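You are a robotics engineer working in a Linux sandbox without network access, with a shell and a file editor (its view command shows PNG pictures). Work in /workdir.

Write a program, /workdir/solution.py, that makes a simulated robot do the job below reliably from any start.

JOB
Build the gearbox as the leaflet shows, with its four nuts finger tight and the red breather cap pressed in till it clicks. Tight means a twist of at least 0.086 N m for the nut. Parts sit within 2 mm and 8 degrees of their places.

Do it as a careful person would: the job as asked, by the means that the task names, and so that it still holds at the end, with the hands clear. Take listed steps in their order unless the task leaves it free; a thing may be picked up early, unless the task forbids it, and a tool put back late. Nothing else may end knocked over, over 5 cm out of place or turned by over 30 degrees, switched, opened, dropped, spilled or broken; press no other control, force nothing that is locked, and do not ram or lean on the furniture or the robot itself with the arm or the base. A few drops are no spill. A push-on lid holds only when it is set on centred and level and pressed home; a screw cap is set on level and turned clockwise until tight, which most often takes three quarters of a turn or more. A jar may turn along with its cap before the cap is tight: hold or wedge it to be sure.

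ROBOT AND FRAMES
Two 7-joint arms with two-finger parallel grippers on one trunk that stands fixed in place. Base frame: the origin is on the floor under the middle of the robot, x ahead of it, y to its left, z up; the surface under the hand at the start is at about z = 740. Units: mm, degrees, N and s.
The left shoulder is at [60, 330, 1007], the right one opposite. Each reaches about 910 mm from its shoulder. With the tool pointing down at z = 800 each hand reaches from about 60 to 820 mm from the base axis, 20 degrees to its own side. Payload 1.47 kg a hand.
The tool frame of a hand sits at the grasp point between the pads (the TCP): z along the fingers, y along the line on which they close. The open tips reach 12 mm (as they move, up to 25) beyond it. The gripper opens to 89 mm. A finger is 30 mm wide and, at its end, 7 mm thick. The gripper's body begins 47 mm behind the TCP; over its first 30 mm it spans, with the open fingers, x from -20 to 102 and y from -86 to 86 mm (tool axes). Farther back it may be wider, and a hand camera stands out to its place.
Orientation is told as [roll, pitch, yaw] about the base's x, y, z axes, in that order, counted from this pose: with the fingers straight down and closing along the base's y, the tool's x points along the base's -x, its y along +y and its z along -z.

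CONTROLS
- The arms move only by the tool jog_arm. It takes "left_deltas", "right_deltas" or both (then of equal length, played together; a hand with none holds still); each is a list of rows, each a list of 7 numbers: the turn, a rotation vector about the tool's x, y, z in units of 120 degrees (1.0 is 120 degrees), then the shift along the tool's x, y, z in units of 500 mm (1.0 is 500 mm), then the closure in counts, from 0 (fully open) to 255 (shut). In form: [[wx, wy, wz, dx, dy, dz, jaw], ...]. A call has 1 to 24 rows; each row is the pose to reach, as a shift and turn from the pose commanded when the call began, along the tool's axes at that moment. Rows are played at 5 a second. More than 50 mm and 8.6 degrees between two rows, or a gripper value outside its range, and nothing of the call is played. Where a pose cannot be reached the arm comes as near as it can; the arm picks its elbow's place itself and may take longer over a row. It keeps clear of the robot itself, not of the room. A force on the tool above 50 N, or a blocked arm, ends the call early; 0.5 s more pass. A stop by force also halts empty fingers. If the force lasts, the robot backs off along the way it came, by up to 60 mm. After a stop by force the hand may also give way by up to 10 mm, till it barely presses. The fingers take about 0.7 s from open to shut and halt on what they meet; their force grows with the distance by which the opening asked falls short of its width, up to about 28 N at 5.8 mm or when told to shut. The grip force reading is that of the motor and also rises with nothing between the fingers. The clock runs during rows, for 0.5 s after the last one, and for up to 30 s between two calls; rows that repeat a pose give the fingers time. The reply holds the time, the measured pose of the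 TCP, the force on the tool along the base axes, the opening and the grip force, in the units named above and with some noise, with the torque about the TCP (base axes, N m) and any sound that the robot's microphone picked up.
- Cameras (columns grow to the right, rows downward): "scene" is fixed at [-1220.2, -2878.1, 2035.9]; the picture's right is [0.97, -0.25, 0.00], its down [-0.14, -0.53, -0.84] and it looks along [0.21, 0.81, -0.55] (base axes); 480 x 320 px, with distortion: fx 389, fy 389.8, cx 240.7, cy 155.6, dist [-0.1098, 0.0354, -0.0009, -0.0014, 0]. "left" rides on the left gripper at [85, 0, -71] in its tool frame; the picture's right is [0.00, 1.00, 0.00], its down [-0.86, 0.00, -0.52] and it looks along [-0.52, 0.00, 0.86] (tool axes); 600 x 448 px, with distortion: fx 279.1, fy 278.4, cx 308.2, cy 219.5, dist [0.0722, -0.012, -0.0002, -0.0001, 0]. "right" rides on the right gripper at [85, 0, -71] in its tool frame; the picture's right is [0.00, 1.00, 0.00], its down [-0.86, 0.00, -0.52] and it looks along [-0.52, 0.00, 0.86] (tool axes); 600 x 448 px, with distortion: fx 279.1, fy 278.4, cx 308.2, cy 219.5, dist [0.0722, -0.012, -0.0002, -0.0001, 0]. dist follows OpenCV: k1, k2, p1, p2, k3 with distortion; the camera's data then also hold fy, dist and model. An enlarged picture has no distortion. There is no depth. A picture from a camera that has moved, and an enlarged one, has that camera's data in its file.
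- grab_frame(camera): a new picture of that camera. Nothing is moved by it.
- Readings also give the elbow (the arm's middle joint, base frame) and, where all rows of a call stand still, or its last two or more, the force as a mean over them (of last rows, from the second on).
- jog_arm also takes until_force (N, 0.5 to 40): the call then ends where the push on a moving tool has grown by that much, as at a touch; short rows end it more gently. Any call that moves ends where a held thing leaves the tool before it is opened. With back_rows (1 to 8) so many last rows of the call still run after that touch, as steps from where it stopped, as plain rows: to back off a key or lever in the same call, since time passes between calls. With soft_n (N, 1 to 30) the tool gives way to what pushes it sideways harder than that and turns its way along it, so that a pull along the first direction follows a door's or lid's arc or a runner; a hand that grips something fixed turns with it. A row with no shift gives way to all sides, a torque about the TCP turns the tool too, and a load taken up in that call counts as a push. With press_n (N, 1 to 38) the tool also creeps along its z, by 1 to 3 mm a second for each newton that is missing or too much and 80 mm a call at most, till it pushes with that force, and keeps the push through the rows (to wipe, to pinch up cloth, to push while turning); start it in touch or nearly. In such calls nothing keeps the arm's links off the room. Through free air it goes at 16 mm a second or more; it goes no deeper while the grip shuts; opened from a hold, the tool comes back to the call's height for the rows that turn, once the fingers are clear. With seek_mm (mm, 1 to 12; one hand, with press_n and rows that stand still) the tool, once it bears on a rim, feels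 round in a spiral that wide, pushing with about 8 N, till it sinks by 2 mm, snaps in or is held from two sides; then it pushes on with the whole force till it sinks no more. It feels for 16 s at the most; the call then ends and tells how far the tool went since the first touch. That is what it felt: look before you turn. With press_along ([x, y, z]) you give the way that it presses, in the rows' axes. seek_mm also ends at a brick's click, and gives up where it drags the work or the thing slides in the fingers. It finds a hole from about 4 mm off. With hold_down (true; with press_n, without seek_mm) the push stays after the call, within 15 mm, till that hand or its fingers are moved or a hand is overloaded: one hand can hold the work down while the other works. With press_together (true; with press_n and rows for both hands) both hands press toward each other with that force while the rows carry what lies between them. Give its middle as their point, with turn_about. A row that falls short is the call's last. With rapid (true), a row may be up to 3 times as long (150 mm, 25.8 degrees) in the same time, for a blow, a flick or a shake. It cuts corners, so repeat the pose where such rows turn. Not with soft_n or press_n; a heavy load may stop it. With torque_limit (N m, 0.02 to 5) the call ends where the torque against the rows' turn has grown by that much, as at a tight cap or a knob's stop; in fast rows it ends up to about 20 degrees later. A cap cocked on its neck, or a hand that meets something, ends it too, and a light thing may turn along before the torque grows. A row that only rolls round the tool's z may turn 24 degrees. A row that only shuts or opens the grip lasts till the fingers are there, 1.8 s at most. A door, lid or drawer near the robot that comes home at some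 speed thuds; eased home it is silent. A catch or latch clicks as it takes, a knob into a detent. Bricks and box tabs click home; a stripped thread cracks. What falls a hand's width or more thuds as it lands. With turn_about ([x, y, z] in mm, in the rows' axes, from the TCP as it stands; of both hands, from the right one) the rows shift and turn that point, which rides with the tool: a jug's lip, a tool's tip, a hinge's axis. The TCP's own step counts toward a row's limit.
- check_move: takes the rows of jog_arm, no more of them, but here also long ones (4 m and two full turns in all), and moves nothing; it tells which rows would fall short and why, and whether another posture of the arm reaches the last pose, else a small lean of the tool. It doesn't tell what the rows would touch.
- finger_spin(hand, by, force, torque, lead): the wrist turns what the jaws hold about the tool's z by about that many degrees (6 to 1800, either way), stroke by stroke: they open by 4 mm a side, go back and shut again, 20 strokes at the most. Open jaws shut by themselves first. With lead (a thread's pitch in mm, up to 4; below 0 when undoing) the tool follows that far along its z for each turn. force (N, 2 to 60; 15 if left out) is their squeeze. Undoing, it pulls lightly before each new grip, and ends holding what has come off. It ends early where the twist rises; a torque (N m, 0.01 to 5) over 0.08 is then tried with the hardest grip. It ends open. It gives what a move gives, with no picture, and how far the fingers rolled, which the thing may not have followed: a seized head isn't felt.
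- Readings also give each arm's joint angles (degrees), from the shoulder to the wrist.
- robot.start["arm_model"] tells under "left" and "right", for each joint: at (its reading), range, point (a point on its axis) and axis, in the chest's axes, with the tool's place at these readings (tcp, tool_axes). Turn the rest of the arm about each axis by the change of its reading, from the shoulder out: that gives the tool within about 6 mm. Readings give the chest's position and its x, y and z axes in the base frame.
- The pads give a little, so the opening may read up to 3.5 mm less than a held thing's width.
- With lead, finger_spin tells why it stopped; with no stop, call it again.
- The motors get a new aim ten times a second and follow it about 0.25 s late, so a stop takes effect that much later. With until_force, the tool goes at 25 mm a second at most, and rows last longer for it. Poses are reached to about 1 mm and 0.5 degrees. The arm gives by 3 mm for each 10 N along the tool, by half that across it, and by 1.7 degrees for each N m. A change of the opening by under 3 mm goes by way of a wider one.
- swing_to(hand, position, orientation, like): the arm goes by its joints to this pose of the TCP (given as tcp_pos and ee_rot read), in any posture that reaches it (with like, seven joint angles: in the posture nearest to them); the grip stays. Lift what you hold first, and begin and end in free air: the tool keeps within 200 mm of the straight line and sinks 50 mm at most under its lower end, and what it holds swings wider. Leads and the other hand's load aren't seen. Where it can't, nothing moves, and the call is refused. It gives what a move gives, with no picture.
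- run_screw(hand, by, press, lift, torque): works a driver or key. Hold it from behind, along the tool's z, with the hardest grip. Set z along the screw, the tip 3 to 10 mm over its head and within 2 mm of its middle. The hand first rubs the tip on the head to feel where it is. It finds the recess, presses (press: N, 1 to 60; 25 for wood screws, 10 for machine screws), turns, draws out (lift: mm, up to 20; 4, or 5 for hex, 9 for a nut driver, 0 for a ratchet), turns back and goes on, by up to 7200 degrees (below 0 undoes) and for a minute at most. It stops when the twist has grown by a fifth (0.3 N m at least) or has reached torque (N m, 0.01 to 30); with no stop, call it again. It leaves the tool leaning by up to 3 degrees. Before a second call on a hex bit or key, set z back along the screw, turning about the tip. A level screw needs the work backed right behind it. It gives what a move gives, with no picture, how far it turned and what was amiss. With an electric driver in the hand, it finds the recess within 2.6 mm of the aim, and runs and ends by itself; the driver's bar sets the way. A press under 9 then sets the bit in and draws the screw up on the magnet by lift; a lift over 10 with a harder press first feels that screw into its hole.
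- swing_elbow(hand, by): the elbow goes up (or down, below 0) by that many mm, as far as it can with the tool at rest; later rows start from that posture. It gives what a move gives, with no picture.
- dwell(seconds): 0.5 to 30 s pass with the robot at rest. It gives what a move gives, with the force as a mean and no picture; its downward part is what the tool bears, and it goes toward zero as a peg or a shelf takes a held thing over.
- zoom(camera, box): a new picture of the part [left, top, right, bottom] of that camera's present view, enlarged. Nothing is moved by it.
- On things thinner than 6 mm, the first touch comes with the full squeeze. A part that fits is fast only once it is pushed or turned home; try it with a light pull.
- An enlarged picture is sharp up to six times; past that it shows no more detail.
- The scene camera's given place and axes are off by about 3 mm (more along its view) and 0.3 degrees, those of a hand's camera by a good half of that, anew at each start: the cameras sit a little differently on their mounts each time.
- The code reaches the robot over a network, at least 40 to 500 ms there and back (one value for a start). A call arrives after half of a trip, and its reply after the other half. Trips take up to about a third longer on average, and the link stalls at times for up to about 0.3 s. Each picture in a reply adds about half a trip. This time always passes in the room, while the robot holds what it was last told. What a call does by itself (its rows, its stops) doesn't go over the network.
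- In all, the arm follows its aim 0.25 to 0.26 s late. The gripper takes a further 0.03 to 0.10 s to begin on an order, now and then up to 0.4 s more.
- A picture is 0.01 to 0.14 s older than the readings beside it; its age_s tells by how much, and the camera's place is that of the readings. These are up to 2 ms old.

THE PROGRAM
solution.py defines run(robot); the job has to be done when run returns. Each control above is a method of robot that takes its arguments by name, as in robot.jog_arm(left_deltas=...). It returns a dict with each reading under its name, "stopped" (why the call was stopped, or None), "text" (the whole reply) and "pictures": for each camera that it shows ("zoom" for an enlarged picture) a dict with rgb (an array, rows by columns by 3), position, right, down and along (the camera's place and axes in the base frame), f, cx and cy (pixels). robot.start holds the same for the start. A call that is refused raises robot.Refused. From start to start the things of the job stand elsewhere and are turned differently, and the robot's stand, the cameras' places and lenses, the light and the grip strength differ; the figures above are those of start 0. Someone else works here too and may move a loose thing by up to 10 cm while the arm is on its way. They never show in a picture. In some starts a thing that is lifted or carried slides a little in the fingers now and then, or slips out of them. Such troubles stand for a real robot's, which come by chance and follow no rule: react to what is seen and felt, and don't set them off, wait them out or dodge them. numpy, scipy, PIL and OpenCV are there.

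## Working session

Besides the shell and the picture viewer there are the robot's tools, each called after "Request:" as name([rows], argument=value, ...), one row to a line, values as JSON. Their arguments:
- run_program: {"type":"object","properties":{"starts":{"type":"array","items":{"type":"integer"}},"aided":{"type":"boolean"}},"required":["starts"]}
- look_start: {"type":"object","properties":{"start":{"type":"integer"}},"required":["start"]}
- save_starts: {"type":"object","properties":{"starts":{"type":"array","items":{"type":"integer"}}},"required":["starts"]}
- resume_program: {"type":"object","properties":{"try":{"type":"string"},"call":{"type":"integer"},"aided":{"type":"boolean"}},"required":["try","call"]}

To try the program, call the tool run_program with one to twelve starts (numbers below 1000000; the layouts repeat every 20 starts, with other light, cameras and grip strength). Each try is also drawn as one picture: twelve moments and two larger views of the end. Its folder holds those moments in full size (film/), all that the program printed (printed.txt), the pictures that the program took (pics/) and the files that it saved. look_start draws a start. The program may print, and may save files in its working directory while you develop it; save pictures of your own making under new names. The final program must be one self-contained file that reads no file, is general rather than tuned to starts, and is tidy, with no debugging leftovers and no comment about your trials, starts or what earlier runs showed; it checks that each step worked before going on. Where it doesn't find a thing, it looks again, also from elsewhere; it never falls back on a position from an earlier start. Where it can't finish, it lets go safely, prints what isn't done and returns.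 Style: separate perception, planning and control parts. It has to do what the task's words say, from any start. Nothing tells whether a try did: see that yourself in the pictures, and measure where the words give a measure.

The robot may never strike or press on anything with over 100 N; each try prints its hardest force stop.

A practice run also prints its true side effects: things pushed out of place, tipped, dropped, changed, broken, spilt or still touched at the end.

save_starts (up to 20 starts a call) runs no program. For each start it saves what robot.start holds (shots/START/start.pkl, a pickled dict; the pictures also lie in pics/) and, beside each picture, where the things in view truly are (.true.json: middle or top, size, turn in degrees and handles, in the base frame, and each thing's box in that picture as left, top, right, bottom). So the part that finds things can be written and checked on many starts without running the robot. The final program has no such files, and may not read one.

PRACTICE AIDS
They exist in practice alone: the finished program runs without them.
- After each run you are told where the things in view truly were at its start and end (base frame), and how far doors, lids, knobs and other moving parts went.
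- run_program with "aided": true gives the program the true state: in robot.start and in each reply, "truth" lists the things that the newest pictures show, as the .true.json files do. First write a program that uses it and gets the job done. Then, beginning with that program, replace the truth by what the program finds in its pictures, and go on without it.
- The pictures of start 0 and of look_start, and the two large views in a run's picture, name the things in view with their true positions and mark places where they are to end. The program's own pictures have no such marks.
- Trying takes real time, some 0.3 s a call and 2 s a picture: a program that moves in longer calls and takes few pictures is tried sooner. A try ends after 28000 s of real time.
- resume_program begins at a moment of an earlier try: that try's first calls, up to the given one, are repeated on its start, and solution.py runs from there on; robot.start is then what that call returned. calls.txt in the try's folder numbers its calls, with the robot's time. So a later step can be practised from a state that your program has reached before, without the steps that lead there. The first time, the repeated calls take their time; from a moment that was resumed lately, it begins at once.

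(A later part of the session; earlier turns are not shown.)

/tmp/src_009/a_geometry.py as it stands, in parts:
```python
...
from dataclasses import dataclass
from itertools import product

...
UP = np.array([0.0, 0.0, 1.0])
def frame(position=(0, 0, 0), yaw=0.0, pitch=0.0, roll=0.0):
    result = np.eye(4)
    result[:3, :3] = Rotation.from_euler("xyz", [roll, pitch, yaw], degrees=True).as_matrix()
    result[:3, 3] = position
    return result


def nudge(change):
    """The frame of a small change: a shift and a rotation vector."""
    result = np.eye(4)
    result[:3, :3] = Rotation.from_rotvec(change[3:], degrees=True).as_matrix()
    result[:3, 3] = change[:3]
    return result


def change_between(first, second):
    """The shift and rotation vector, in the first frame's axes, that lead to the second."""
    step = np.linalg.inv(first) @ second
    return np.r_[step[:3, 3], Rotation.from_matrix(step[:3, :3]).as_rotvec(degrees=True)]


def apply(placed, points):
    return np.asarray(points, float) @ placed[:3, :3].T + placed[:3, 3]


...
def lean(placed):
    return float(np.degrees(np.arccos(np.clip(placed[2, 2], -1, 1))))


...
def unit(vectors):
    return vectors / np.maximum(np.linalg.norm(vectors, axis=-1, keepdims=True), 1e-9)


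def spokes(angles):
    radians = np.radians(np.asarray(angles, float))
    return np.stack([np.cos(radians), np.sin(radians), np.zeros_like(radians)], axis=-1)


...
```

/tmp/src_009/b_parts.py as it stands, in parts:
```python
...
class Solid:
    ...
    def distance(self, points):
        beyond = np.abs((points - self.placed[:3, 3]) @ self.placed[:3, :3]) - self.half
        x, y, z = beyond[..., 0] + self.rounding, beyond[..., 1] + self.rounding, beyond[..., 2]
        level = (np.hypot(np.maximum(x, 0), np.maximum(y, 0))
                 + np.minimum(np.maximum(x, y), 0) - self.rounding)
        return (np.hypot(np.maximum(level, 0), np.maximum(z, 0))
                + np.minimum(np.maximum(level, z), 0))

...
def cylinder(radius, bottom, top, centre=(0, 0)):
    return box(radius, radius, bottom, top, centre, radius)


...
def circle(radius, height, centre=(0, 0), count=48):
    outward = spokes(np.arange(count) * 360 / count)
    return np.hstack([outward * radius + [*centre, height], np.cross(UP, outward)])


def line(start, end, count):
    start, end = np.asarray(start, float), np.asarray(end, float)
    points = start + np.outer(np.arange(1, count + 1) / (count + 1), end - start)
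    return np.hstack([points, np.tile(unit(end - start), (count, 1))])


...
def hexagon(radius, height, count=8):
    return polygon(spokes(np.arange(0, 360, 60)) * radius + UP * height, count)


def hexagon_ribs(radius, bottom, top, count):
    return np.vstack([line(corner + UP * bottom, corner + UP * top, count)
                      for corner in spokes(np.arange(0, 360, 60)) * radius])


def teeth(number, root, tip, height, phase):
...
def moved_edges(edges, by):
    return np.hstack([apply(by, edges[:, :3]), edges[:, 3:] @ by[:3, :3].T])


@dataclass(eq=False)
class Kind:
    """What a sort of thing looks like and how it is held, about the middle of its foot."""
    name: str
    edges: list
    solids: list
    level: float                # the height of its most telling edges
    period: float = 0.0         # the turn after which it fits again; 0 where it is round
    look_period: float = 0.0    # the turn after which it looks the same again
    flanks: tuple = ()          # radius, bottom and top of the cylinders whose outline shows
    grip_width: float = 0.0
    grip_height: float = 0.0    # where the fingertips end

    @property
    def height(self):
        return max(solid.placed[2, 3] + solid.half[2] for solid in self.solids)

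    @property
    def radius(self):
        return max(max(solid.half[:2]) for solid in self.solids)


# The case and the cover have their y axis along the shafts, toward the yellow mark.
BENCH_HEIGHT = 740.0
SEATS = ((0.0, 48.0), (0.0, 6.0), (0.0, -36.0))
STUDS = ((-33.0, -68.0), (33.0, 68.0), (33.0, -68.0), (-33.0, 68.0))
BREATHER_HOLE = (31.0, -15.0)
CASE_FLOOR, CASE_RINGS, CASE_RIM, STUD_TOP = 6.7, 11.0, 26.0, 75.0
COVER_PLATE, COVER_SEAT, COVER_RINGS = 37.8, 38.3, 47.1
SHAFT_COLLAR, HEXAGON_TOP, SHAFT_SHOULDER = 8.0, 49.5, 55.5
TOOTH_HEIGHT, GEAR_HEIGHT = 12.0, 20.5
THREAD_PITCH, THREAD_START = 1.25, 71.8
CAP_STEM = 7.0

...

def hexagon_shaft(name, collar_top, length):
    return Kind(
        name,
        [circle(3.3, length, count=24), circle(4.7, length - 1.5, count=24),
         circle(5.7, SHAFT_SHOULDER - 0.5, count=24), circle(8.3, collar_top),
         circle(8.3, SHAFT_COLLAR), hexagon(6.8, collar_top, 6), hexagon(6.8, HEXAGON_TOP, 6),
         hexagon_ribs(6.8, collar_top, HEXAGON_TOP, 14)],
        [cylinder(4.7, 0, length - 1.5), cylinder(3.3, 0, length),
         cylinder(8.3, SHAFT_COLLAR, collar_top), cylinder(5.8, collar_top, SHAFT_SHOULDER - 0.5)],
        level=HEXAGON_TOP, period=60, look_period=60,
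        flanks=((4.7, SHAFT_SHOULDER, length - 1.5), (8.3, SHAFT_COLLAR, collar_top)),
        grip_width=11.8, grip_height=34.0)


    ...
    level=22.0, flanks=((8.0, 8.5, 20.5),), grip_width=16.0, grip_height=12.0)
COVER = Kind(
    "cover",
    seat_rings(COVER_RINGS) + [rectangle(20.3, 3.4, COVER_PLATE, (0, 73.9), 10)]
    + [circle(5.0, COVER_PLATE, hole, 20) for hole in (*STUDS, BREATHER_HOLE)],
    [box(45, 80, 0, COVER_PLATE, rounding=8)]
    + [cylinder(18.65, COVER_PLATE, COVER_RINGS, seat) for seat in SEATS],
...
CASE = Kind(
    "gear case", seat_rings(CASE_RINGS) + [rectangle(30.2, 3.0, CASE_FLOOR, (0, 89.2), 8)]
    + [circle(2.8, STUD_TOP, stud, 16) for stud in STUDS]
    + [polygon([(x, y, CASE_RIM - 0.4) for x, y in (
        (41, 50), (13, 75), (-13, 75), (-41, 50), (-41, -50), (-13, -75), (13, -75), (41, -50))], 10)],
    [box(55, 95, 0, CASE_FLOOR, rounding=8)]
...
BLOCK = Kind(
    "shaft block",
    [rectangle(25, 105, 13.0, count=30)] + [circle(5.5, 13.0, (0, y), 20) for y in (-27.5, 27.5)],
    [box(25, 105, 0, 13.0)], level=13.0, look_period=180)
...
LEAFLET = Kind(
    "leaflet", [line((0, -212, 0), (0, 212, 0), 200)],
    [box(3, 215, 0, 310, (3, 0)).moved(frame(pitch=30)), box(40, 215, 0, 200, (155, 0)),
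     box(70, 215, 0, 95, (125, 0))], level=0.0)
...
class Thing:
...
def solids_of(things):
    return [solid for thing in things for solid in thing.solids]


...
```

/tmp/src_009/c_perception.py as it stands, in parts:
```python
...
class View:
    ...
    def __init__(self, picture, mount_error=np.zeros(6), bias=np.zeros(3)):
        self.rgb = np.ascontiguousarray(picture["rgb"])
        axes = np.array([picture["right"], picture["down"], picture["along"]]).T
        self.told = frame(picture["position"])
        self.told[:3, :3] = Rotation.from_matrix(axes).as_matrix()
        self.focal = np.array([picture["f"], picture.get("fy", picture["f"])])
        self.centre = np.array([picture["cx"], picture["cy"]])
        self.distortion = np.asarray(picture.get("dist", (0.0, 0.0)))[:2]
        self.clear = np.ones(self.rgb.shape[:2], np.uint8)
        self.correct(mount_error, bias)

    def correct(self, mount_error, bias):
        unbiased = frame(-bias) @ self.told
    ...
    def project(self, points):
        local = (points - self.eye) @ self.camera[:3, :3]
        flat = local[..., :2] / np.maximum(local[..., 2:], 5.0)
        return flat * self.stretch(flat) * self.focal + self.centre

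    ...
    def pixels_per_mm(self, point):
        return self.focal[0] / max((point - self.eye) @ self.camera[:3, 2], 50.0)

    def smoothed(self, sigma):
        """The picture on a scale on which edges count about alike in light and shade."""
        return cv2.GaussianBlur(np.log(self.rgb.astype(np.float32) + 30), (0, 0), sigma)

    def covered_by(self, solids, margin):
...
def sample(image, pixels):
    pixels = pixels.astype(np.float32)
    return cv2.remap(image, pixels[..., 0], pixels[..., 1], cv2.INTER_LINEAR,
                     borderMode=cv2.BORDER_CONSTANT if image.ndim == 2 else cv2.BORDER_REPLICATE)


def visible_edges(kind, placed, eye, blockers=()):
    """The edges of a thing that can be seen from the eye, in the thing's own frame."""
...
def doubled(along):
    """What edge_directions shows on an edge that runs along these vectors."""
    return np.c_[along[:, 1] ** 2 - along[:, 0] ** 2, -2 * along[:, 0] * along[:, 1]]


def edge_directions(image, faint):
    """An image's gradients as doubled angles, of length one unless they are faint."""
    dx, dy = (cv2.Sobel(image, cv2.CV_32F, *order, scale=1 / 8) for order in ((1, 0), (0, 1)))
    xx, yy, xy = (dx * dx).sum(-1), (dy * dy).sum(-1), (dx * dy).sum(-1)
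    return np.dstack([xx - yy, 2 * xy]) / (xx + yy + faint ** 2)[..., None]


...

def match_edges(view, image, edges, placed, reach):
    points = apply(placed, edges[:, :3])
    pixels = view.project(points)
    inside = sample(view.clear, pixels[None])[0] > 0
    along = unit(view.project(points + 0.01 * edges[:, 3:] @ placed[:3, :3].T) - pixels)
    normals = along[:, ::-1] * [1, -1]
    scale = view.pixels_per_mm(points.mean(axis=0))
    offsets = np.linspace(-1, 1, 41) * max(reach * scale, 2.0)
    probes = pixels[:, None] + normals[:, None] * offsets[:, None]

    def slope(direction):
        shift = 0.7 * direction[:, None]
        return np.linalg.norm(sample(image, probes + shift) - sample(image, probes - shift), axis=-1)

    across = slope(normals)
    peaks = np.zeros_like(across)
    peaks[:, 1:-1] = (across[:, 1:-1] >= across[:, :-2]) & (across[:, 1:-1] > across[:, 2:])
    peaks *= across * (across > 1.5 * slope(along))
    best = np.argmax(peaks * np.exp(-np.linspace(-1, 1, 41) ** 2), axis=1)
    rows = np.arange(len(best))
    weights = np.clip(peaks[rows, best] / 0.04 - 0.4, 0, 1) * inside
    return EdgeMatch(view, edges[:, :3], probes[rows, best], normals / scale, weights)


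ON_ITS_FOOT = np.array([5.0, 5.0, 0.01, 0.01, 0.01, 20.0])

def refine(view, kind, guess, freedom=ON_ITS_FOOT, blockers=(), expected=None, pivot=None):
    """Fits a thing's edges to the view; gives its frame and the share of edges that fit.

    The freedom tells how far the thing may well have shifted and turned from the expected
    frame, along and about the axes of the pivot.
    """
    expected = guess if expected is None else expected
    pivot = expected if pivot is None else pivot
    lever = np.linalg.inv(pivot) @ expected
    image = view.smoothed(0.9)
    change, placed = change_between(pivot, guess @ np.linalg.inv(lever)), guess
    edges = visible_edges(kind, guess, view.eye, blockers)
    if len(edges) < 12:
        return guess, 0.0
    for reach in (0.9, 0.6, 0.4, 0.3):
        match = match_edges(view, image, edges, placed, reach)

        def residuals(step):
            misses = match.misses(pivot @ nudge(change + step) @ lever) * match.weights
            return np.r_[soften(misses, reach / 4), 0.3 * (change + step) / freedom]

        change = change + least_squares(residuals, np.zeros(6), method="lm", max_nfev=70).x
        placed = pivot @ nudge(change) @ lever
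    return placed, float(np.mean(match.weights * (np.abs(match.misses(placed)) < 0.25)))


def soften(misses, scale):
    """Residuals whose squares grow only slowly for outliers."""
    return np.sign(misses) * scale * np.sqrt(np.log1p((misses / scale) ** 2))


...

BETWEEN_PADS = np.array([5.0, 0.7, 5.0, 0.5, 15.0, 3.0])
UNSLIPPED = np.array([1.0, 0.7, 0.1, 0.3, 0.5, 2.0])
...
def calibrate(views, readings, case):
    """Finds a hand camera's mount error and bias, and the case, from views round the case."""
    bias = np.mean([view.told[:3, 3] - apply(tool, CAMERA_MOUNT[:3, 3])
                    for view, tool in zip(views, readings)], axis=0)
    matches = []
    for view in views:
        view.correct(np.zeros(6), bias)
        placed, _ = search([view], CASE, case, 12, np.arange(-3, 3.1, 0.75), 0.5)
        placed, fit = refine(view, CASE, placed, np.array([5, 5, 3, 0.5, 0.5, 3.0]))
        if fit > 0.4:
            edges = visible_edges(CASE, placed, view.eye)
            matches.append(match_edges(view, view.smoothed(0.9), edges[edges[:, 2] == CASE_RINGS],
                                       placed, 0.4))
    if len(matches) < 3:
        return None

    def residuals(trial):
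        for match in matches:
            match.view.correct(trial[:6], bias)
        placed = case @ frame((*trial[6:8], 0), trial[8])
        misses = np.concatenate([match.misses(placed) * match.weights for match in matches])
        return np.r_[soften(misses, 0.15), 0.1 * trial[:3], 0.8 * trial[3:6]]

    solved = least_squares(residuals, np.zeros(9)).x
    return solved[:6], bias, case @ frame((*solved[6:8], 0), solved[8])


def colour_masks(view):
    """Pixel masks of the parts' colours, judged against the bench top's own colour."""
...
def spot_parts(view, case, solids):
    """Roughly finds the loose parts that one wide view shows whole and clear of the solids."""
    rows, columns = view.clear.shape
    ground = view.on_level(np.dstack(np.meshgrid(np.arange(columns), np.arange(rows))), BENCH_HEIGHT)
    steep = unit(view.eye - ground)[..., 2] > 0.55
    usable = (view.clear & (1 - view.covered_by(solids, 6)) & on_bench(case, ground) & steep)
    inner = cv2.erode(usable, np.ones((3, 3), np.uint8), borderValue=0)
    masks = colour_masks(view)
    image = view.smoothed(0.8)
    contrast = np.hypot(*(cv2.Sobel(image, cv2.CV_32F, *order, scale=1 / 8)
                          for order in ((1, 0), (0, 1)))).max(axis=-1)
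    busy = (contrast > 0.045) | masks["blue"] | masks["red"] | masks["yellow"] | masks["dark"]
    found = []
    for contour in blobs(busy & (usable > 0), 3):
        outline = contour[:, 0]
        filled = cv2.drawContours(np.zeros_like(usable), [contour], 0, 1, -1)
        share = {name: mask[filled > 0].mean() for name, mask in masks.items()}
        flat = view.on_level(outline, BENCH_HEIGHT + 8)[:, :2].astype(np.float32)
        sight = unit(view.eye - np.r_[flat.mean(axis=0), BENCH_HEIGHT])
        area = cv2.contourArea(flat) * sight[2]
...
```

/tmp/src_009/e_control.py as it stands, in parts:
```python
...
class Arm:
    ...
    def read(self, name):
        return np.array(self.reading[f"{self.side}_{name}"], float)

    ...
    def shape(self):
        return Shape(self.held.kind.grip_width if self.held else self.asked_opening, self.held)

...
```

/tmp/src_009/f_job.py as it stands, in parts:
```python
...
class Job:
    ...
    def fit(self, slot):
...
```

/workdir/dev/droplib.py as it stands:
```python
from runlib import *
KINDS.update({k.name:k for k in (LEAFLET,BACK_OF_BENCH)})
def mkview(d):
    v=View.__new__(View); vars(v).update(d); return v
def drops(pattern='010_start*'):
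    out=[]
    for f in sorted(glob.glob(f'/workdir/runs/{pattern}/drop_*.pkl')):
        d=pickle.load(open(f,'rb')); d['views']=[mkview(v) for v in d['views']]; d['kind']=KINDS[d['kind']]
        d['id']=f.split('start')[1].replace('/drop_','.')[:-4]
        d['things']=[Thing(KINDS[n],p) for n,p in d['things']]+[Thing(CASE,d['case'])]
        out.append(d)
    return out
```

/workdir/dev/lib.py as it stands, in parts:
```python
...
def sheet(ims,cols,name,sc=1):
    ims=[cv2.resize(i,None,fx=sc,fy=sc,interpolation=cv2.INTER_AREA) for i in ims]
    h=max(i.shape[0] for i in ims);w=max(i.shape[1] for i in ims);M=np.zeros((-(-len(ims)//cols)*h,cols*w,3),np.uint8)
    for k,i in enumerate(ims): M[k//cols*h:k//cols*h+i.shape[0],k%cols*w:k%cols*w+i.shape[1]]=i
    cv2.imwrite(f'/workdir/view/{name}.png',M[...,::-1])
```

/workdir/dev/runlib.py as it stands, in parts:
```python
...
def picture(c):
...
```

View /workdir/view/out.png

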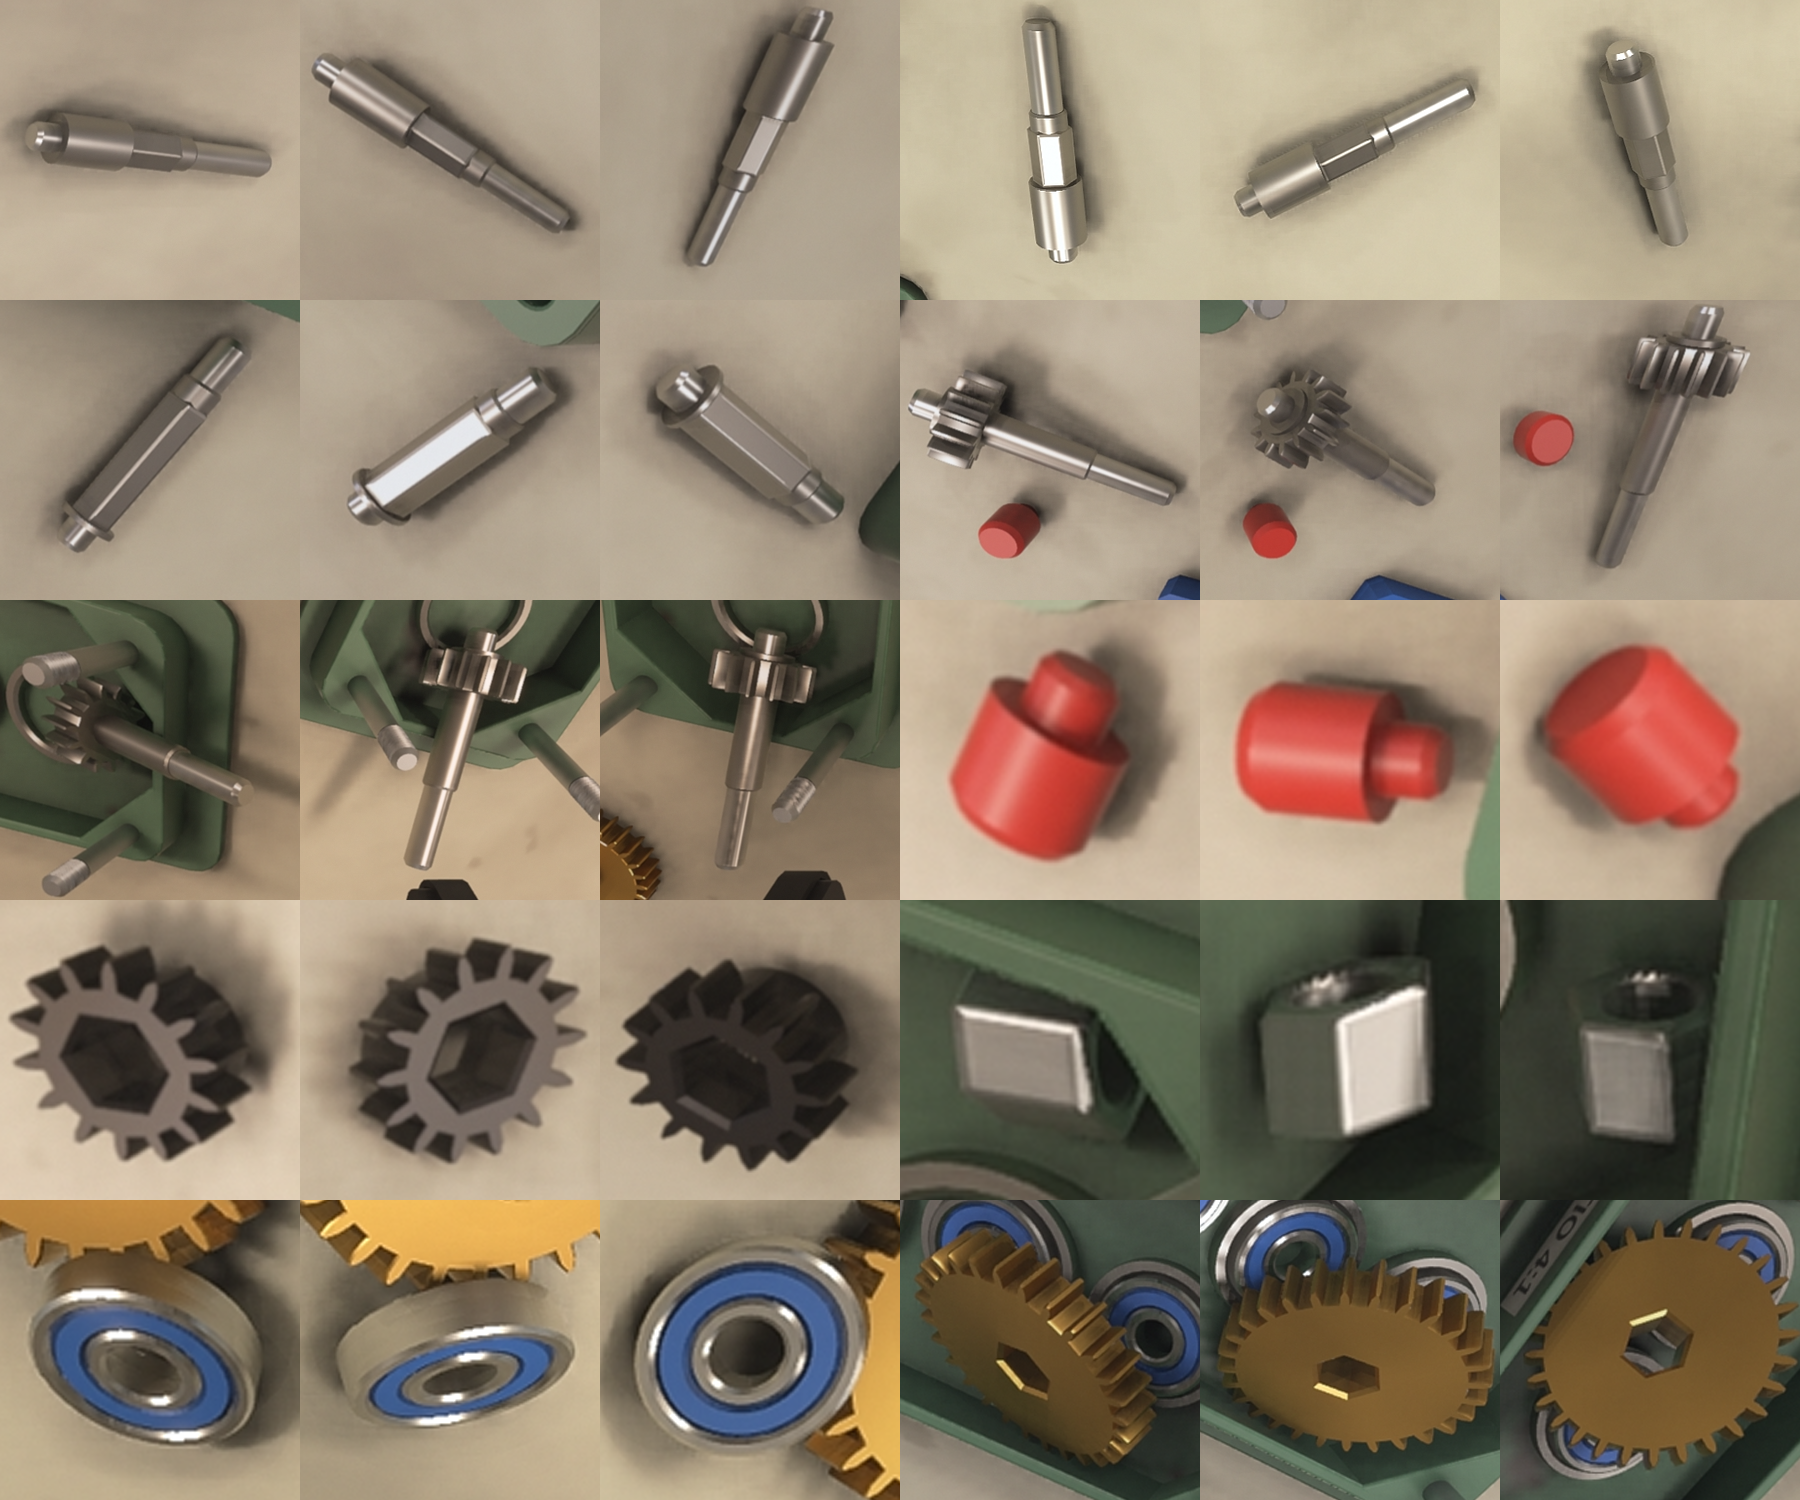

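```bash
cd /workdir && python3 - <<'EOF'
s=open('src/b_parts.py').read()
a=s.index('@dataclass(eq=False)\nclass Kind');b=s.index('# The case and the cover have')
s=s[:a]+'''@dataclass(eq=False)
class Kind:
    """What a sort of thing looks like and how it is held, about the middle of its foot."""
    name: str
    edges: list
    solids: list
    level: float                # the height of its most telling edges
    period: float = 0.0         # the turn after which it fits again; 0 where it is round
    look_period: float = 0.0    # the turn after which it looks the same again
    flanks: tuple = ()          # radius, bottom and top of the cylinders whose outline shows
    bores: tuple = ()           # the radii of the rings that stand out on both of its faces
    colour: str = None          # None for bare steel
    reversible: bool = False    # whether it is the same upside down
    grip_width: float = 0.0
    grip_height: float = 0.0    # where the fingertips end
    handles: tuple = ()         # width, bottom and top of the stretches that can be pinched
    righting: float = 0.0       # the lean from which it surely settles onto its foot

    @property
    def height(self):
        return max(solid.placed[2, 3] + solid.half[2] for solid in self.solids)

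    @property
    def radius(self):
        return max(max(solid.half[:2]) for solid in self.solids)

    @property
    def extent(self):
        """How far it reaches from its middle."""
        return float(np.hypot(self.radius, self.height / 2))


'''+s[b:]
a=s.index('def hexagon_shaft');b=s.index('COVER = Kind(')
s=s[:a]+'''def shaft(name, length, collar_top, edges, solids=(), flanks=(), **others):
    """A shaft with a journal at either end, and with what is special about it."""
    rims = ((3.3, 0), (4.7, 1.5), (8.3, SHAFT_COLLAR), (8.3, collar_top), (5.7, SHAFT_SHOULDER),
            (4.7, length - 1.5), (3.3, length))
    return Kind(
        name, [circle(radius, height, count=int(6 * radius)) for radius, height in rims] + edges,
        [cylinder(3.3, 0, length), cylinder(4.7, 1.5, length - 1.5), *solids,
         cylinder(8.3, SHAFT_COLLAR, collar_top), cylinder(5.8, collar_top, SHAFT_SHOULDER)],
        flanks=((4.7, 1.5, length - 1.5), (8.3, SHAFT_COLLAR, collar_top), *flanks),
        grip_width=11.8, grip_height=34.0, handles=((11.8, 32.0, SHAFT_SHOULDER),), **others)


def hexagon_shaft(name, length, collar_top):
    return shaft(name, length, collar_top,
                 [hexagon(6.8, collar_top, 6), hexagon(6.8, HEXAGON_TOP, 6),
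                  ribs(6, 6.8, collar_top, HEXAGON_TOP, 14)],
                 level=HEXAGON_TOP, period=60, look_period=60)


def gear(name, colour, number, root, tip, phase):
    return Kind(
        name,
        [hexagon(7.7, GEAR_HEIGHT, 12), hexagon(7.7, 0, 12), circle(11.0, GEAR_HEIGHT),
         teeth(number, root, tip, TOOTH_HEIGHT, phase), teeth(number, root, tip, 0, phase)],
        [cylinder(tip, 0, TOOTH_HEIGHT), cylinder(11.0, TOOTH_HEIGHT - 1, GEAR_HEIGHT)],
        level=GEAR_HEIGHT, period=60, look_period=180, bores=(7.0,), colour=colour,
        grip_width=22.0, grip_height=13.5, righting=35,
        handles=((22.0, TOOTH_HEIGHT, GEAR_HEIGHT), (2 * tip, 0, TOOTH_HEIGHT)))


BEARING = Kind(
    "ball bearing",
    [circle(radius, face) for radius in (5.75, 7.05, 8.45, 11.6, 13.0, 14.2) for face in (0, 9.0)],
    [cylinder(15.0, 0, 9.0)], level=9.0, bores=(7.8, 12.2), colour="blue", reversible=True,
    grip_width=30.0, grip_height=3.0, handles=((30.0, 0.5, 8.5),), righting=45)
PINION_SHAFT = shaft(
    "pinion shaft", 85.0, 10.0, [teeth(14, 11.3, 15.6, face, 0) for face in (10.0, 22.0)],
    [cylinder(15.6, 10.0, 22.0)], [(5.8, 22.0, SHAFT_SHOULDER)], level=22.0, look_period=360 / 14)
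SHORT_SHAFT = hexagon_shaft("short shaft", 69.0, 10.0)
LONG_SHAFT = hexagon_shaft("long shaft", 85.0, 30.5)
LARGE_GEAR = gear("large gear", "yellow", 28, 25.4, 29.8, 0.5)
SMALL_GEAR = gear("small gear", "dark", 14, 11.3, 15.6, 0)
TEETH = {PINION_SHAFT: (14, 0.0), SMALL_GEAR: (14, 0.0), LARGE_GEAR: (28, 0.5)}  # number, phase
NUT = Kind(
    "nut", [hexagon(7.45, 11.5), hexagon(7.45, 0.5), ribs(6, 7.45, 0.5, 11.5, 6),
            circle(4.3, 11.7, count=36), circle(4.3, 0.3, count=36)],
    [cylinder(6.5, 0, 12.0)], level=11.5, period=60, look_period=60, bores=(4.0,), reversible=True,
    grip_width=13.0, grip_height=4.0, handles=((14.0, 0.5, 11.5),), righting=30)
CAP = Kind(
    "breather cap", [circle(6.5, 22.0), circle(8.0, 20.5), circle(8.0, CAP_STEM),
                     circle(3.2, 0, count=20), circle(4.3, 1.2, count=24)],
    [cylinder(8.0, CAP_STEM, 20.5), cylinder(6.5, 20.0, 22.0), cylinder(4.3, 0.3, 8.0)],
    level=22.0, flanks=((8.0, CAP_STEM, 20.5), (4.3, 1.2, CAP_STEM)), colour="red",
    grip_width=16.0, grip_height=12.0, handles=((16.0, CAP_STEM, 20.5),), righting=6)
'''+s[b:]
s=s.replace('''def hexagon_ribs(radius, bottom, top, count):
    return np.vstack([line(corner + UP * bottom, corner + UP * top, count)
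                      for corner in spokes(np.arange(0, 360, 60)) * radius])''','''def ribs(number, radius, bottom, top, count):
    return np.vstack([line(corner + UP * bottom, corner + UP * top, count)
                      for corner in spokes(np.arange(number) * 360 / number) * radius])''')
s=s.replace('8.0, 49.5, 55.5','8.0, 49.5, 55.2')
s=s.replace('''    @property
    def solids(self):
        return [solid.moved''','''    @property
    def middle(self):
        return apply(self.placed, UP * self.kind.height / 2)

    @property
    def solids(self):
        return [solid.moved''')
open('src/b_parts.py','w').write(s)

s=open('src/c_perception.py').read()
a=s.index('def refine(');b=s.index('def soften')
s=s[:a]+'''def refine(views, kind, guess, freedom=ON_ITS_FOOT, blockers=(), expected=None, pivot=None):
    """Fits a thing's edges to the views; gives its frame and the share of edges that fit.

    The freedom tells how far the thing may well have shifted and turned from the expected
    frame, along and about the axes of the pivot.
    """
    expected = guess if expected is None else expected
    pivot = expected if pivot is None else pivot
    lever = np.linalg.inv(pivot) @ expected
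    change, placed = change_between(pivot, guess @ np.linalg.inv(lever)), guess
    seen = {view: visible_edges(kind, guess, view.eye, blockers) for view in views}
    seen = {view: edges for view, edges in seen.items() if len(edges) >= 12}
    if not seen:
        return guess, 0.0
    for reach in (0.9, 0.6, 0.4, 0.3):
        matches = [match_edges(view, edges, placed, reach) for view, edges in seen.items()]
        weights = np.concatenate([match.weights for match in matches])

        def misses(trial):
            return np.concatenate([match.misses(pivot @ nudge(trial) @ lever) for match in matches])

        def residuals(step):
            return np.r_[soften(misses(change + step) * weights, reach / 4),
                         0.3 * (change + step) / freedom]

        change = change + least_squares(residuals, np.zeros(6), method="lm", max_nfev=70).x
        placed = pivot @ nudge(change) @ lever
    return placed, float(np.mean(weights * (np.abs(misses(change)) < 0.2 + 0.05 * len(views))))


'''+s[b:]
s=s.replace('def match_edges(view, image, edges, placed, reach):\n','def match_edges(view, edges, placed, reach):\n    image = view.smoothed(0.9)\n')
s=s.replace('match_edges(view, view.smoothed(0.9), edges[','match_edges(view, edges[')
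s=s.replace('refine(view,','refine([view],')
s=s.replace('''        return cv2.GaussianBlur(np.log(self.rgb.astype(np.float32) + 30), (0, 0), sigma)
''','''        if sigma not in self.blurred:
            self.blurred[sigma] = cv2.GaussianBlur(np.log(self.rgb + np.float32(30)), (0, 0), sigma)
        return self.blurred[sigma]
''').replace('''        self.correct(mount_error, bias)

    def correct''','''        self.blurred = {}
        self.correct(mount_error, bias)

    def correct''')
s=s.replace('''    return np.c_[along[:, 1] ** 2 - along[:, 0] ** 2, -2 * along[:, 0] * along[:, 1]]''','''    x, y = along[..., 0], along[..., 1]
    return np.stack([y * y - x * x, -2 * x * y], axis=-1)''')
s=s.replace('''BETWEEN_PADS =''','''def agreement(view, field, edges, frames):
    """For each of many frames, how well the edges agree with those of an enlarged picture."""
    local = (np.linalg.inv(view.camera) @ frames).astype(np.float32)
    edges = np.swapaxes(edges, -1, -2).astype(np.float32)
    x, y, z = np.moveaxis(local[:, :3, :3] @ edges[..., :3, :] + local[:, :3, 3:], 1, 0)
    dx, dy, dz = np.moveaxis(local[:, :3, :3] @ edges[..., 3:, :], 1, 0)
    x, y = x / z, y / z
    dx, dy = dx - x * dz, dy - y * dz
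    seen = sample(field, np.stack([x, y], -1) * np.float32(view.focal) + np.float32(view.centre))
    return np.mean((seen[..., 0] * (dy * dy - dx * dx) - 2 * seen[..., 1] * dx * dy)
                   / (dx * dx + dy * dy + 1e-6), axis=1)


def field_of(view, point, blur, spread):
    """A view's edge directions, with the picture and the field blurred by so many mm."""
    scale = view.pixels_per_mm(point)
    sigma = round(max(blur * scale, 0.7), 1)
    inner = cv2.erode(view.clear, np.ones((3, 3), np.uint8), borderValue=0)
    field = edge_directions(view.smoothed(sigma), 0.03 / sigma) * inner[..., None]
    return cv2.GaussianBlur(field, (0, 0), spread * scale)


def climb(score, frames, spread, rounds, random):
    """Improves each frame by random trial steps of shrinking size; gives the best first."""
    for size in np.geomspace(1, 0.3, rounds):
        steps = random.normal(size=(len(frames), 16, 6)) * spread * size
        steps *= random.random(steps.shape) < 0.6
        steps[:, 0] = 0
        trials = frames[:, None] @ nudge(steps)
        scores = score(trials.reshape(-1, 4, 4)).reshape(len(frames), -1)
        frames = trials[np.arange(len(frames)), scores.argmax(axis=1)]
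    return frames[np.argsort(-scores.max(axis=1))]


def distinct(frames, count, gap):
    """The first frames whose places or axes differ from those of all before them."""
    keys, kept = np.hstack([frames[:, :3, 3], 4 * gap * frames[:, :3, 2]]), [0]
    for k, key in enumerate(keys):
        if len(kept) < count and np.linalg.norm(keys[kept] - key, axis=1).min() > gap:
            kept.append(k)
    return frames[kept]


@lru_cache
def rough_outlines(kind, count):
    """A round part's outline about its middle, as seen from 0, 10, ... 180 degrees off its axis."""
    drums = [(solid.rounding - 1.5 * (kind in TEETH and solid.rounding > 15),
              *(solid.placed[2, 3] + np.array([-1, 1]) * solid.half[2])) for solid in kind.solids]
    rims = [(radius, end) for radius, *ends in drums for end in ends]
    rims += product(kind.bores, (0, kind.height))
    plain = Kind(kind.name, [circle(radius, end, count=int(4 * radius)) for radius, end in rims],
                 [cylinder(*drum) for drum in drums], kind.level, flanks=drums)
    middle, outlines = frame(-UP * kind.height / 2), []
    for angle in np.clip(np.arange(0, 181, 10), 1, 179):
        edges = visible_edges(plain, middle, apply(frame(pitch=angle), 260 * UP))
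        outlines.append(moved_edges(edges, middle)[np.arange(count) * len(edges) // count])
    return np.array(outlines, np.float32)


def outline_score(views, kind, point, blur, count):
    """A function that tells how well a round part's outline fits with its middle at some frames."""
    fields = [field_of(view, point, blur, 0.5 * blur) for view in views]

    def score(frames):
        total, facing, axes = 0.0, frames.copy(), frames[:, :3, 2]
        for view, field in zip(views, fields):
            sight = unit(view.eye - frames[:, :3, 3])
            facing[:, :3, 1] = unit(np.cross(axes, sight))
            facing[:, :3, 0] = np.cross(facing[:, :3, 1], axes)
            angles = np.degrees(np.arccos(np.clip(np.sum(sight * axes, axis=1), -1, 1)))
            outlines = rough_outlines(kind, count)[np.round(angles / 10).astype(int)]
            total = total + agreement(view, field, outlines, facing)
        return total / len(views)

    return score


def guesses(views, kind, centre, span, blockers, random):
    """Many frames in which a round part's middle might have come to rest near a place."""
    thinnest = min(kind.grip_width, kind.height) / 2
    points = np.c_[centre[:2] + random.uniform(-span, span, (300000, 2)),
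                   BENCH_HEIGHT + thinnest + 120 * random.random(300000) ** 2]
    votes = 0
    for view in views:
        if kind.colour:
            mask = colour_masks(view)[kind.colour]
        else:
            mask = contrast(view.smoothed(1.2)) > 0.025
        near = cv2.GaussianBlur(mask * np.float32(view.clear), (0, 0),
                                0.2 * kind.grip_width * view.pixels_per_mm(centre))
        votes = votes + (sample(near, view.project(points).reshape(-1, 100, 2)).ravel() > 0.1)
    points = points[random.random(len(points)) < 0.1 ** ((len(views) - votes) ** 2)]
    room = np.min([points[:, 2] - BENCH_HEIGHT] + [s.distance(points) for s in blockers], axis=0)
    points = points[(room > 0.6 * thinnest) & (room < kind.extent + GEAR_HEIGHT)]
    if not len(points):
        return np.zeros((0, 4, 4))
    count = 30000
    leans = np.r_[random.normal(0, 8, count), random.normal(95, 5, count),
                  np.degrees(np.arccos(random.uniform(-1, 1, 2 * count)))]
    turns = spokes(random.uniform(0, 360, len(leans))) * leans[:, None]
    frames = nudge(np.hstack([random.choice(points, len(leans)), turns]))
    return frames[frames[:, 2, 3] - np.abs(frames[:, 2, 2]) * kind.height / 2 > BENCH_HEIGHT - 2]


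ANYHOW = np.array([5.0, 5.0, 5.0, 20.0, 20.0, 20.0])


def settle(views, kind, middles, spread, blockers, random):
    """The frame and the fit of a thing whose middle is near one of some frames that are alike."""
    lowered = frame(-UP * kind.height / 2)
    seen = {view: moved_edges(visible_edges(kind, middles[0] @ lowered, view.eye, blockers), lowered)
            for view in views}
    if min(map(len, seen.values())) < 12:
        return middles[0] @ lowered, 0.0
    for scale in (1.0, 0.5):
        fields = {view: field_of(view, middles[0, :3, 3], 0.2, scale * 0.6 * spread[0]) for view in views}
        middles = climb(lambda frames: sum(
            agreement(view, fields[view], edges[::1 + len(edges) // 150], frames)
            for view, edges in seen.items()), middles, scale * spread, 6, random)[:3]
    return middles[0] @ lowered, sum(agreement(view, fields[view], edges, middles[:1])[0] for view, edges in seen.items()) / len(views)


def locate_fallen(views, kind, centre, span, blockers):
    """The frame of a round part that lies anyhow near a place, and how well it fits."""
    random = np.random.default_rng(0)
    blockers = [solid for solid in blockers if solid.distance(centre) < 1.5 * span + 80]
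    frames = guesses(views, kind, centre, span, blockers, random)
    if not len(frames):
        return None, 0.0
    blur = np.sqrt(kind.extent) / 3.2
    spread = np.array([1, 1, max(1, kind.height / 25), 70 / kind.extent, 70 / kind.extent, 0])
    score = outline_score(views, kind, centre, blur, 32)
    scores = np.concatenate([score(chunk) for chunk in np.array_split(frames, 1 + len(frames) // 4000)])
    frames = distinct(frames[np.argsort(-scores)[:3000]], 250, 3 * blur)
    frames = distinct(climb(score, frames, 1.5 * blur * spread, 8, random), 40, 2 * blur)
    frames = np.vstack([frames, frames @ frame(roll=180)] * 2)
    frames = climb(outline_score(views, kind, centre, blur / 2, 80), frames, blur * spread, 10, random)
    if kind.reversible:
        frames[frames[:, 2, 2] < 0] @= frame(roll=180)
    frames = frames[np.min([solid.distance(frames[:, :3, 3]) for solid in blockers] + [frames[:, 2, 3] - BENCH_HEIGHT], axis=0) > 2]
    turns = np.arange(4) * (360 / TEETH[kind][0] if kind in TEETH else kind.period) / 4
    found = [settle(views, kind, np.array([middle @ frame(yaw=turn)] * 4), 0.9 * spread + [0, 0, 0, 0, 0, turns[1] / 2], blockers, random)
             for middle in distinct(frames, 6, 2 * blur) for turn in np.unique(turns)]
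    found.sort(key=lambda one: -one[1])
    global DBG; DBG = distinct(frames, 6, 2 * blur), [f[1] for f in found]  #dbg
    return max((refine(views, kind, placed, ANYHOW, blockers) for placed, _ in found[:3]),
               key=lambda one: one[1])


BETWEEN_PADS =''',1)
s=s.replace('''    image = view.smoothed(0.8)
    contrast = np.hypot(*(cv2.Sobel(image, cv2.CV_32F, *order, scale=1 / 8)
                          for order in ((1, 0), (0, 1)))).max(axis=-1)
    busy = (contrast > 0.045) |''','''    busy = (contrast(view.smoothed(0.8)) > 0.045) |''')
s=s.replace('''def edge_directions(image, faint):
    """An image's gradients as doubled angles, of length one unless they are faint."""
    dx, dy = (cv2.Sobel(image, cv2.CV_32F, *order, scale=1 / 8) for order in ((1, 0), (0, 1)))
''','''def gradients(image):
    return [cv2.Sobel(image, cv2.CV_32F, *order, scale=1 / 8) for order in ((1, 0), (0, 1))]


def contrast(image):
    return np.hypot(*gradients(image)).max(axis=-1)


def edge_directions(image, faint):
    """An image's gradients as doubled angles, of length one unless they are faint."""
    dx, dy = gradients(image)
''')
open('src/c_perception.py','w').write(s)
s=open('src/a_geometry.py').read()
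a=s.index('def nudge');b=s.index('def change_between')
s=s[:a]+'''def nudge(change):
    """The frame of a change (a shift and a rotation vector), or the frames of many."""
    change = np.asarray(change, float)
    rows = change.reshape(-1, 6)
    result = np.zeros((len(rows), 4, 4))
    result[:, :3, :3] = Rotation.from_rotvec(rows[:, 3:], degrees=True).as_matrix()
    result[:, :3, 3], result[:, 3, 3] = rows[:, :3], 1
    return result.reshape(*change.shape[:-1], 4, 4)


'''+s[b:]
s=s.replace('from itertools','from functools import lru_cache\nfrom itertools')
open('src/a_geometry.py','w').write(s)
s=open('src/f_job.py').read().replace('refine(view,','refine([view],');open('src/f_job.py','w').write(s)
s=open('dev/droplib.py').read().replace('vars(v).update(d);','vars(v).update(d); v.blurred={};');open('dev/droplib.py','w').write(s)
EOF
cat > dev/test_fallen.py <<'EOF'
import os
os.environ['OMP_NUM_THREADS']=os.environ['OPENBLAS_NUM_THREADS']='1'
from droplib import *
import multiprocessing as mp
cv2.setNumThreads(1)
D=[d for d in drops() if d['truth']['centre'][2]>700 and d['id'] not in('13.05',) and (any(a in d['kind'].name or a==d['id'] for a in sys.argv[1:]) if sys.argv[1:] else d['kind'] is not COVER)]
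def one(i):
    import lib
    d=D[i];k=d['kind'];c=np.array(d['truth']['centre'])
    now={tuple(t['centre']) for a in d['all'] for t in a}
    things=[t for t in d['things'] if t.kind in(CASE,BLOCK,LEAFLET) or (np.linalg.norm(t.middle-c)>6 and any(np.linalg.norm(t.middle-n)<7 for n in now))]
    bl=solids_of(things);t=time.time()
    p,f=locate_fallen(d['views'],k,d['target'],60,bl);t=time.time()-t
    if p is None: return f"{d['id']} {k.name} NONE",None,False,k.name,0,t
    e=Thing(k,p).middle-c;tl=d['truth']['tilt']
    if k.reversible: tl=min(tl,180-tl)
    ok=np.abs(e).max()<2 and abs((min(lean(p),180-lean(p)) if k.reversible else lean(p))-tl)<3.5
    rank=[j for j,m in enumerate(lib.DBG[0]) if np.linalg.norm(m[:3,3]-c)<5]
    ims=[]
    for v in d['views']:
        u=v.project(c);s=100/(1.3*k.extent*v.pixels_per_mm(c));M=np.array([[s,0,100-s*u[0]],[0,s,100-s*u[1]]])
        im=cv2.warpAffine(v.rgb,M,(200,200),flags=cv2.INTER_CUBIC)
        for x,y in v.project(apply(p,visible_edges(k,p,v.eye,bl)[:,:3]))*s+M[:,2]:
            if 0<=x<199 and 0<=y<199: im[int(y+.5),int(x+.5)]=(0,255,0)
        ims.append(im)
    cv2.putText(ims[0],d['id'],(2,10),0,0.4,(255,0,255),1)
    return f"{d['id']} {k.name[:7]} {'ok' if ok else 'BAD'} err {e.round(1)} lean {lean(p):.0f}/{tl} fit {f:.2f} sc {lib.DBG[1][0]:.2f} rank {rank} {t:.0f}s",ims,ok,k.name,f,t
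with mp.Pool(2) as P: R=P.map(one,range(len(D)),1)
for r in R:
    if not r[2] or len(R)<8: print(r[0])
for k in sorted({r[3] for r in R}): print(k,[round(r[4],2) for r in R if r[3]==k and r[2]],'t',round(np.mean([r[5] for r in R if r[3]==k]),1))
print(sum(r[2] for r in R),'of',len(R))
bad=[i for r in R if (not r[2] or len(R)<8) and r[1] for i in r[1]]
if bad: sheet(bad[:54],9,'out')
EOF
time python3 dev/test_fallen.py
```

```text
0.04 small g BAD err [ 0.8 -0.9  0.2] lean 176/180 fit 0.59 sc 0.55 rank [2, 3, 4, 5] 4s
1.00 long sh BAD err [-35.2 -12.9  15.1] lean 25/77 fit 0.38 sc 0.28 rank [] 5s
1.01 large g BAD err [ 0.5 -0.1 -4.6] lean 5/14 fit 0.39 sc 0.28 rank [] 4s
1.05 pinion  BAD err [-2.9  0.6  1.1] lean 47/60 fit 0.43 sc 0.25 rank [2] 5s
1.07 large g BAD err [-1.1  0.8 -7.5] lean 15/16 fit 0.42 sc 0.28 rank [] 4s
1.08 nut BAD err [-32.5   0.6  13.8] lean 20/13 fit 0.49 sc 0.37 rank [] 4s
1.09 short s BAD err [-5.2 45.6 17.4] lean 38/94 fit 0.36 sc 0.28 rank [] 4s
10.00 small g BAD err [ -7.7 -44.7 -13.2] lean 133/0 fit 0.32 sc 0.24 rank [] 4s
10.09 pinion  BAD err [-15.4  31.2 -14.5] lean 72/97 fit 0.38 sc 0.22 rank [] 4s
13.06 short s BAD err [-29.4 -13.1   5.9] lean 41/0 fit 0.30 sc 0.23 rank [] 4s
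13.07 small g BAD err [-29.3  28.4 -10.2] lean 8/0 fit 0.50 sc 0.42 rank [] 3s
13.08 pinion  BAD err [-3.3 62.5 30.5] lean 53/65 fit 0.28 sc 0.18 rank [] 4s
37.02 short s BAD err [-1.7 -1.2  2.6] lean 87/93 fit 0.38 sc 0.24 rank [2] 4s
4.06 large g BAD err [-7.9  4.3 20.6] lean 118/146 fit 0.42 sc 0.32 rank [] 4s
ball bearing [0.85, 0.83, 0.71, 0.86, 0.88, 0.8, 0.85, 0.83, 0.72, 0.78] t 1.7
breather cap [0.65, 0.8, 0.89, 0.61] t 1.9
large gear [0.8, 0.84, 0.77, 0.8, 0.73, 0.8, 0.84, 0.76] t 3.8
long shaft [0.7, 0.68, 0.63, 0.73] t 3.8
nut [0.77, 0.74, 0.72, 0.7, 0.88, 0.82, 0.69, 0.79, 0.76, 0.65] t 3.6
pinion shaft [0.67] t 4.2
short shaft [0.7, 0.76, 0.63, 0.69] t 3.9
small gear [0.69, 0.67, 0.79] t 3.8
44 of 58
real	1m39.313s
user	3m10.907s
sys	0m2.519s
```

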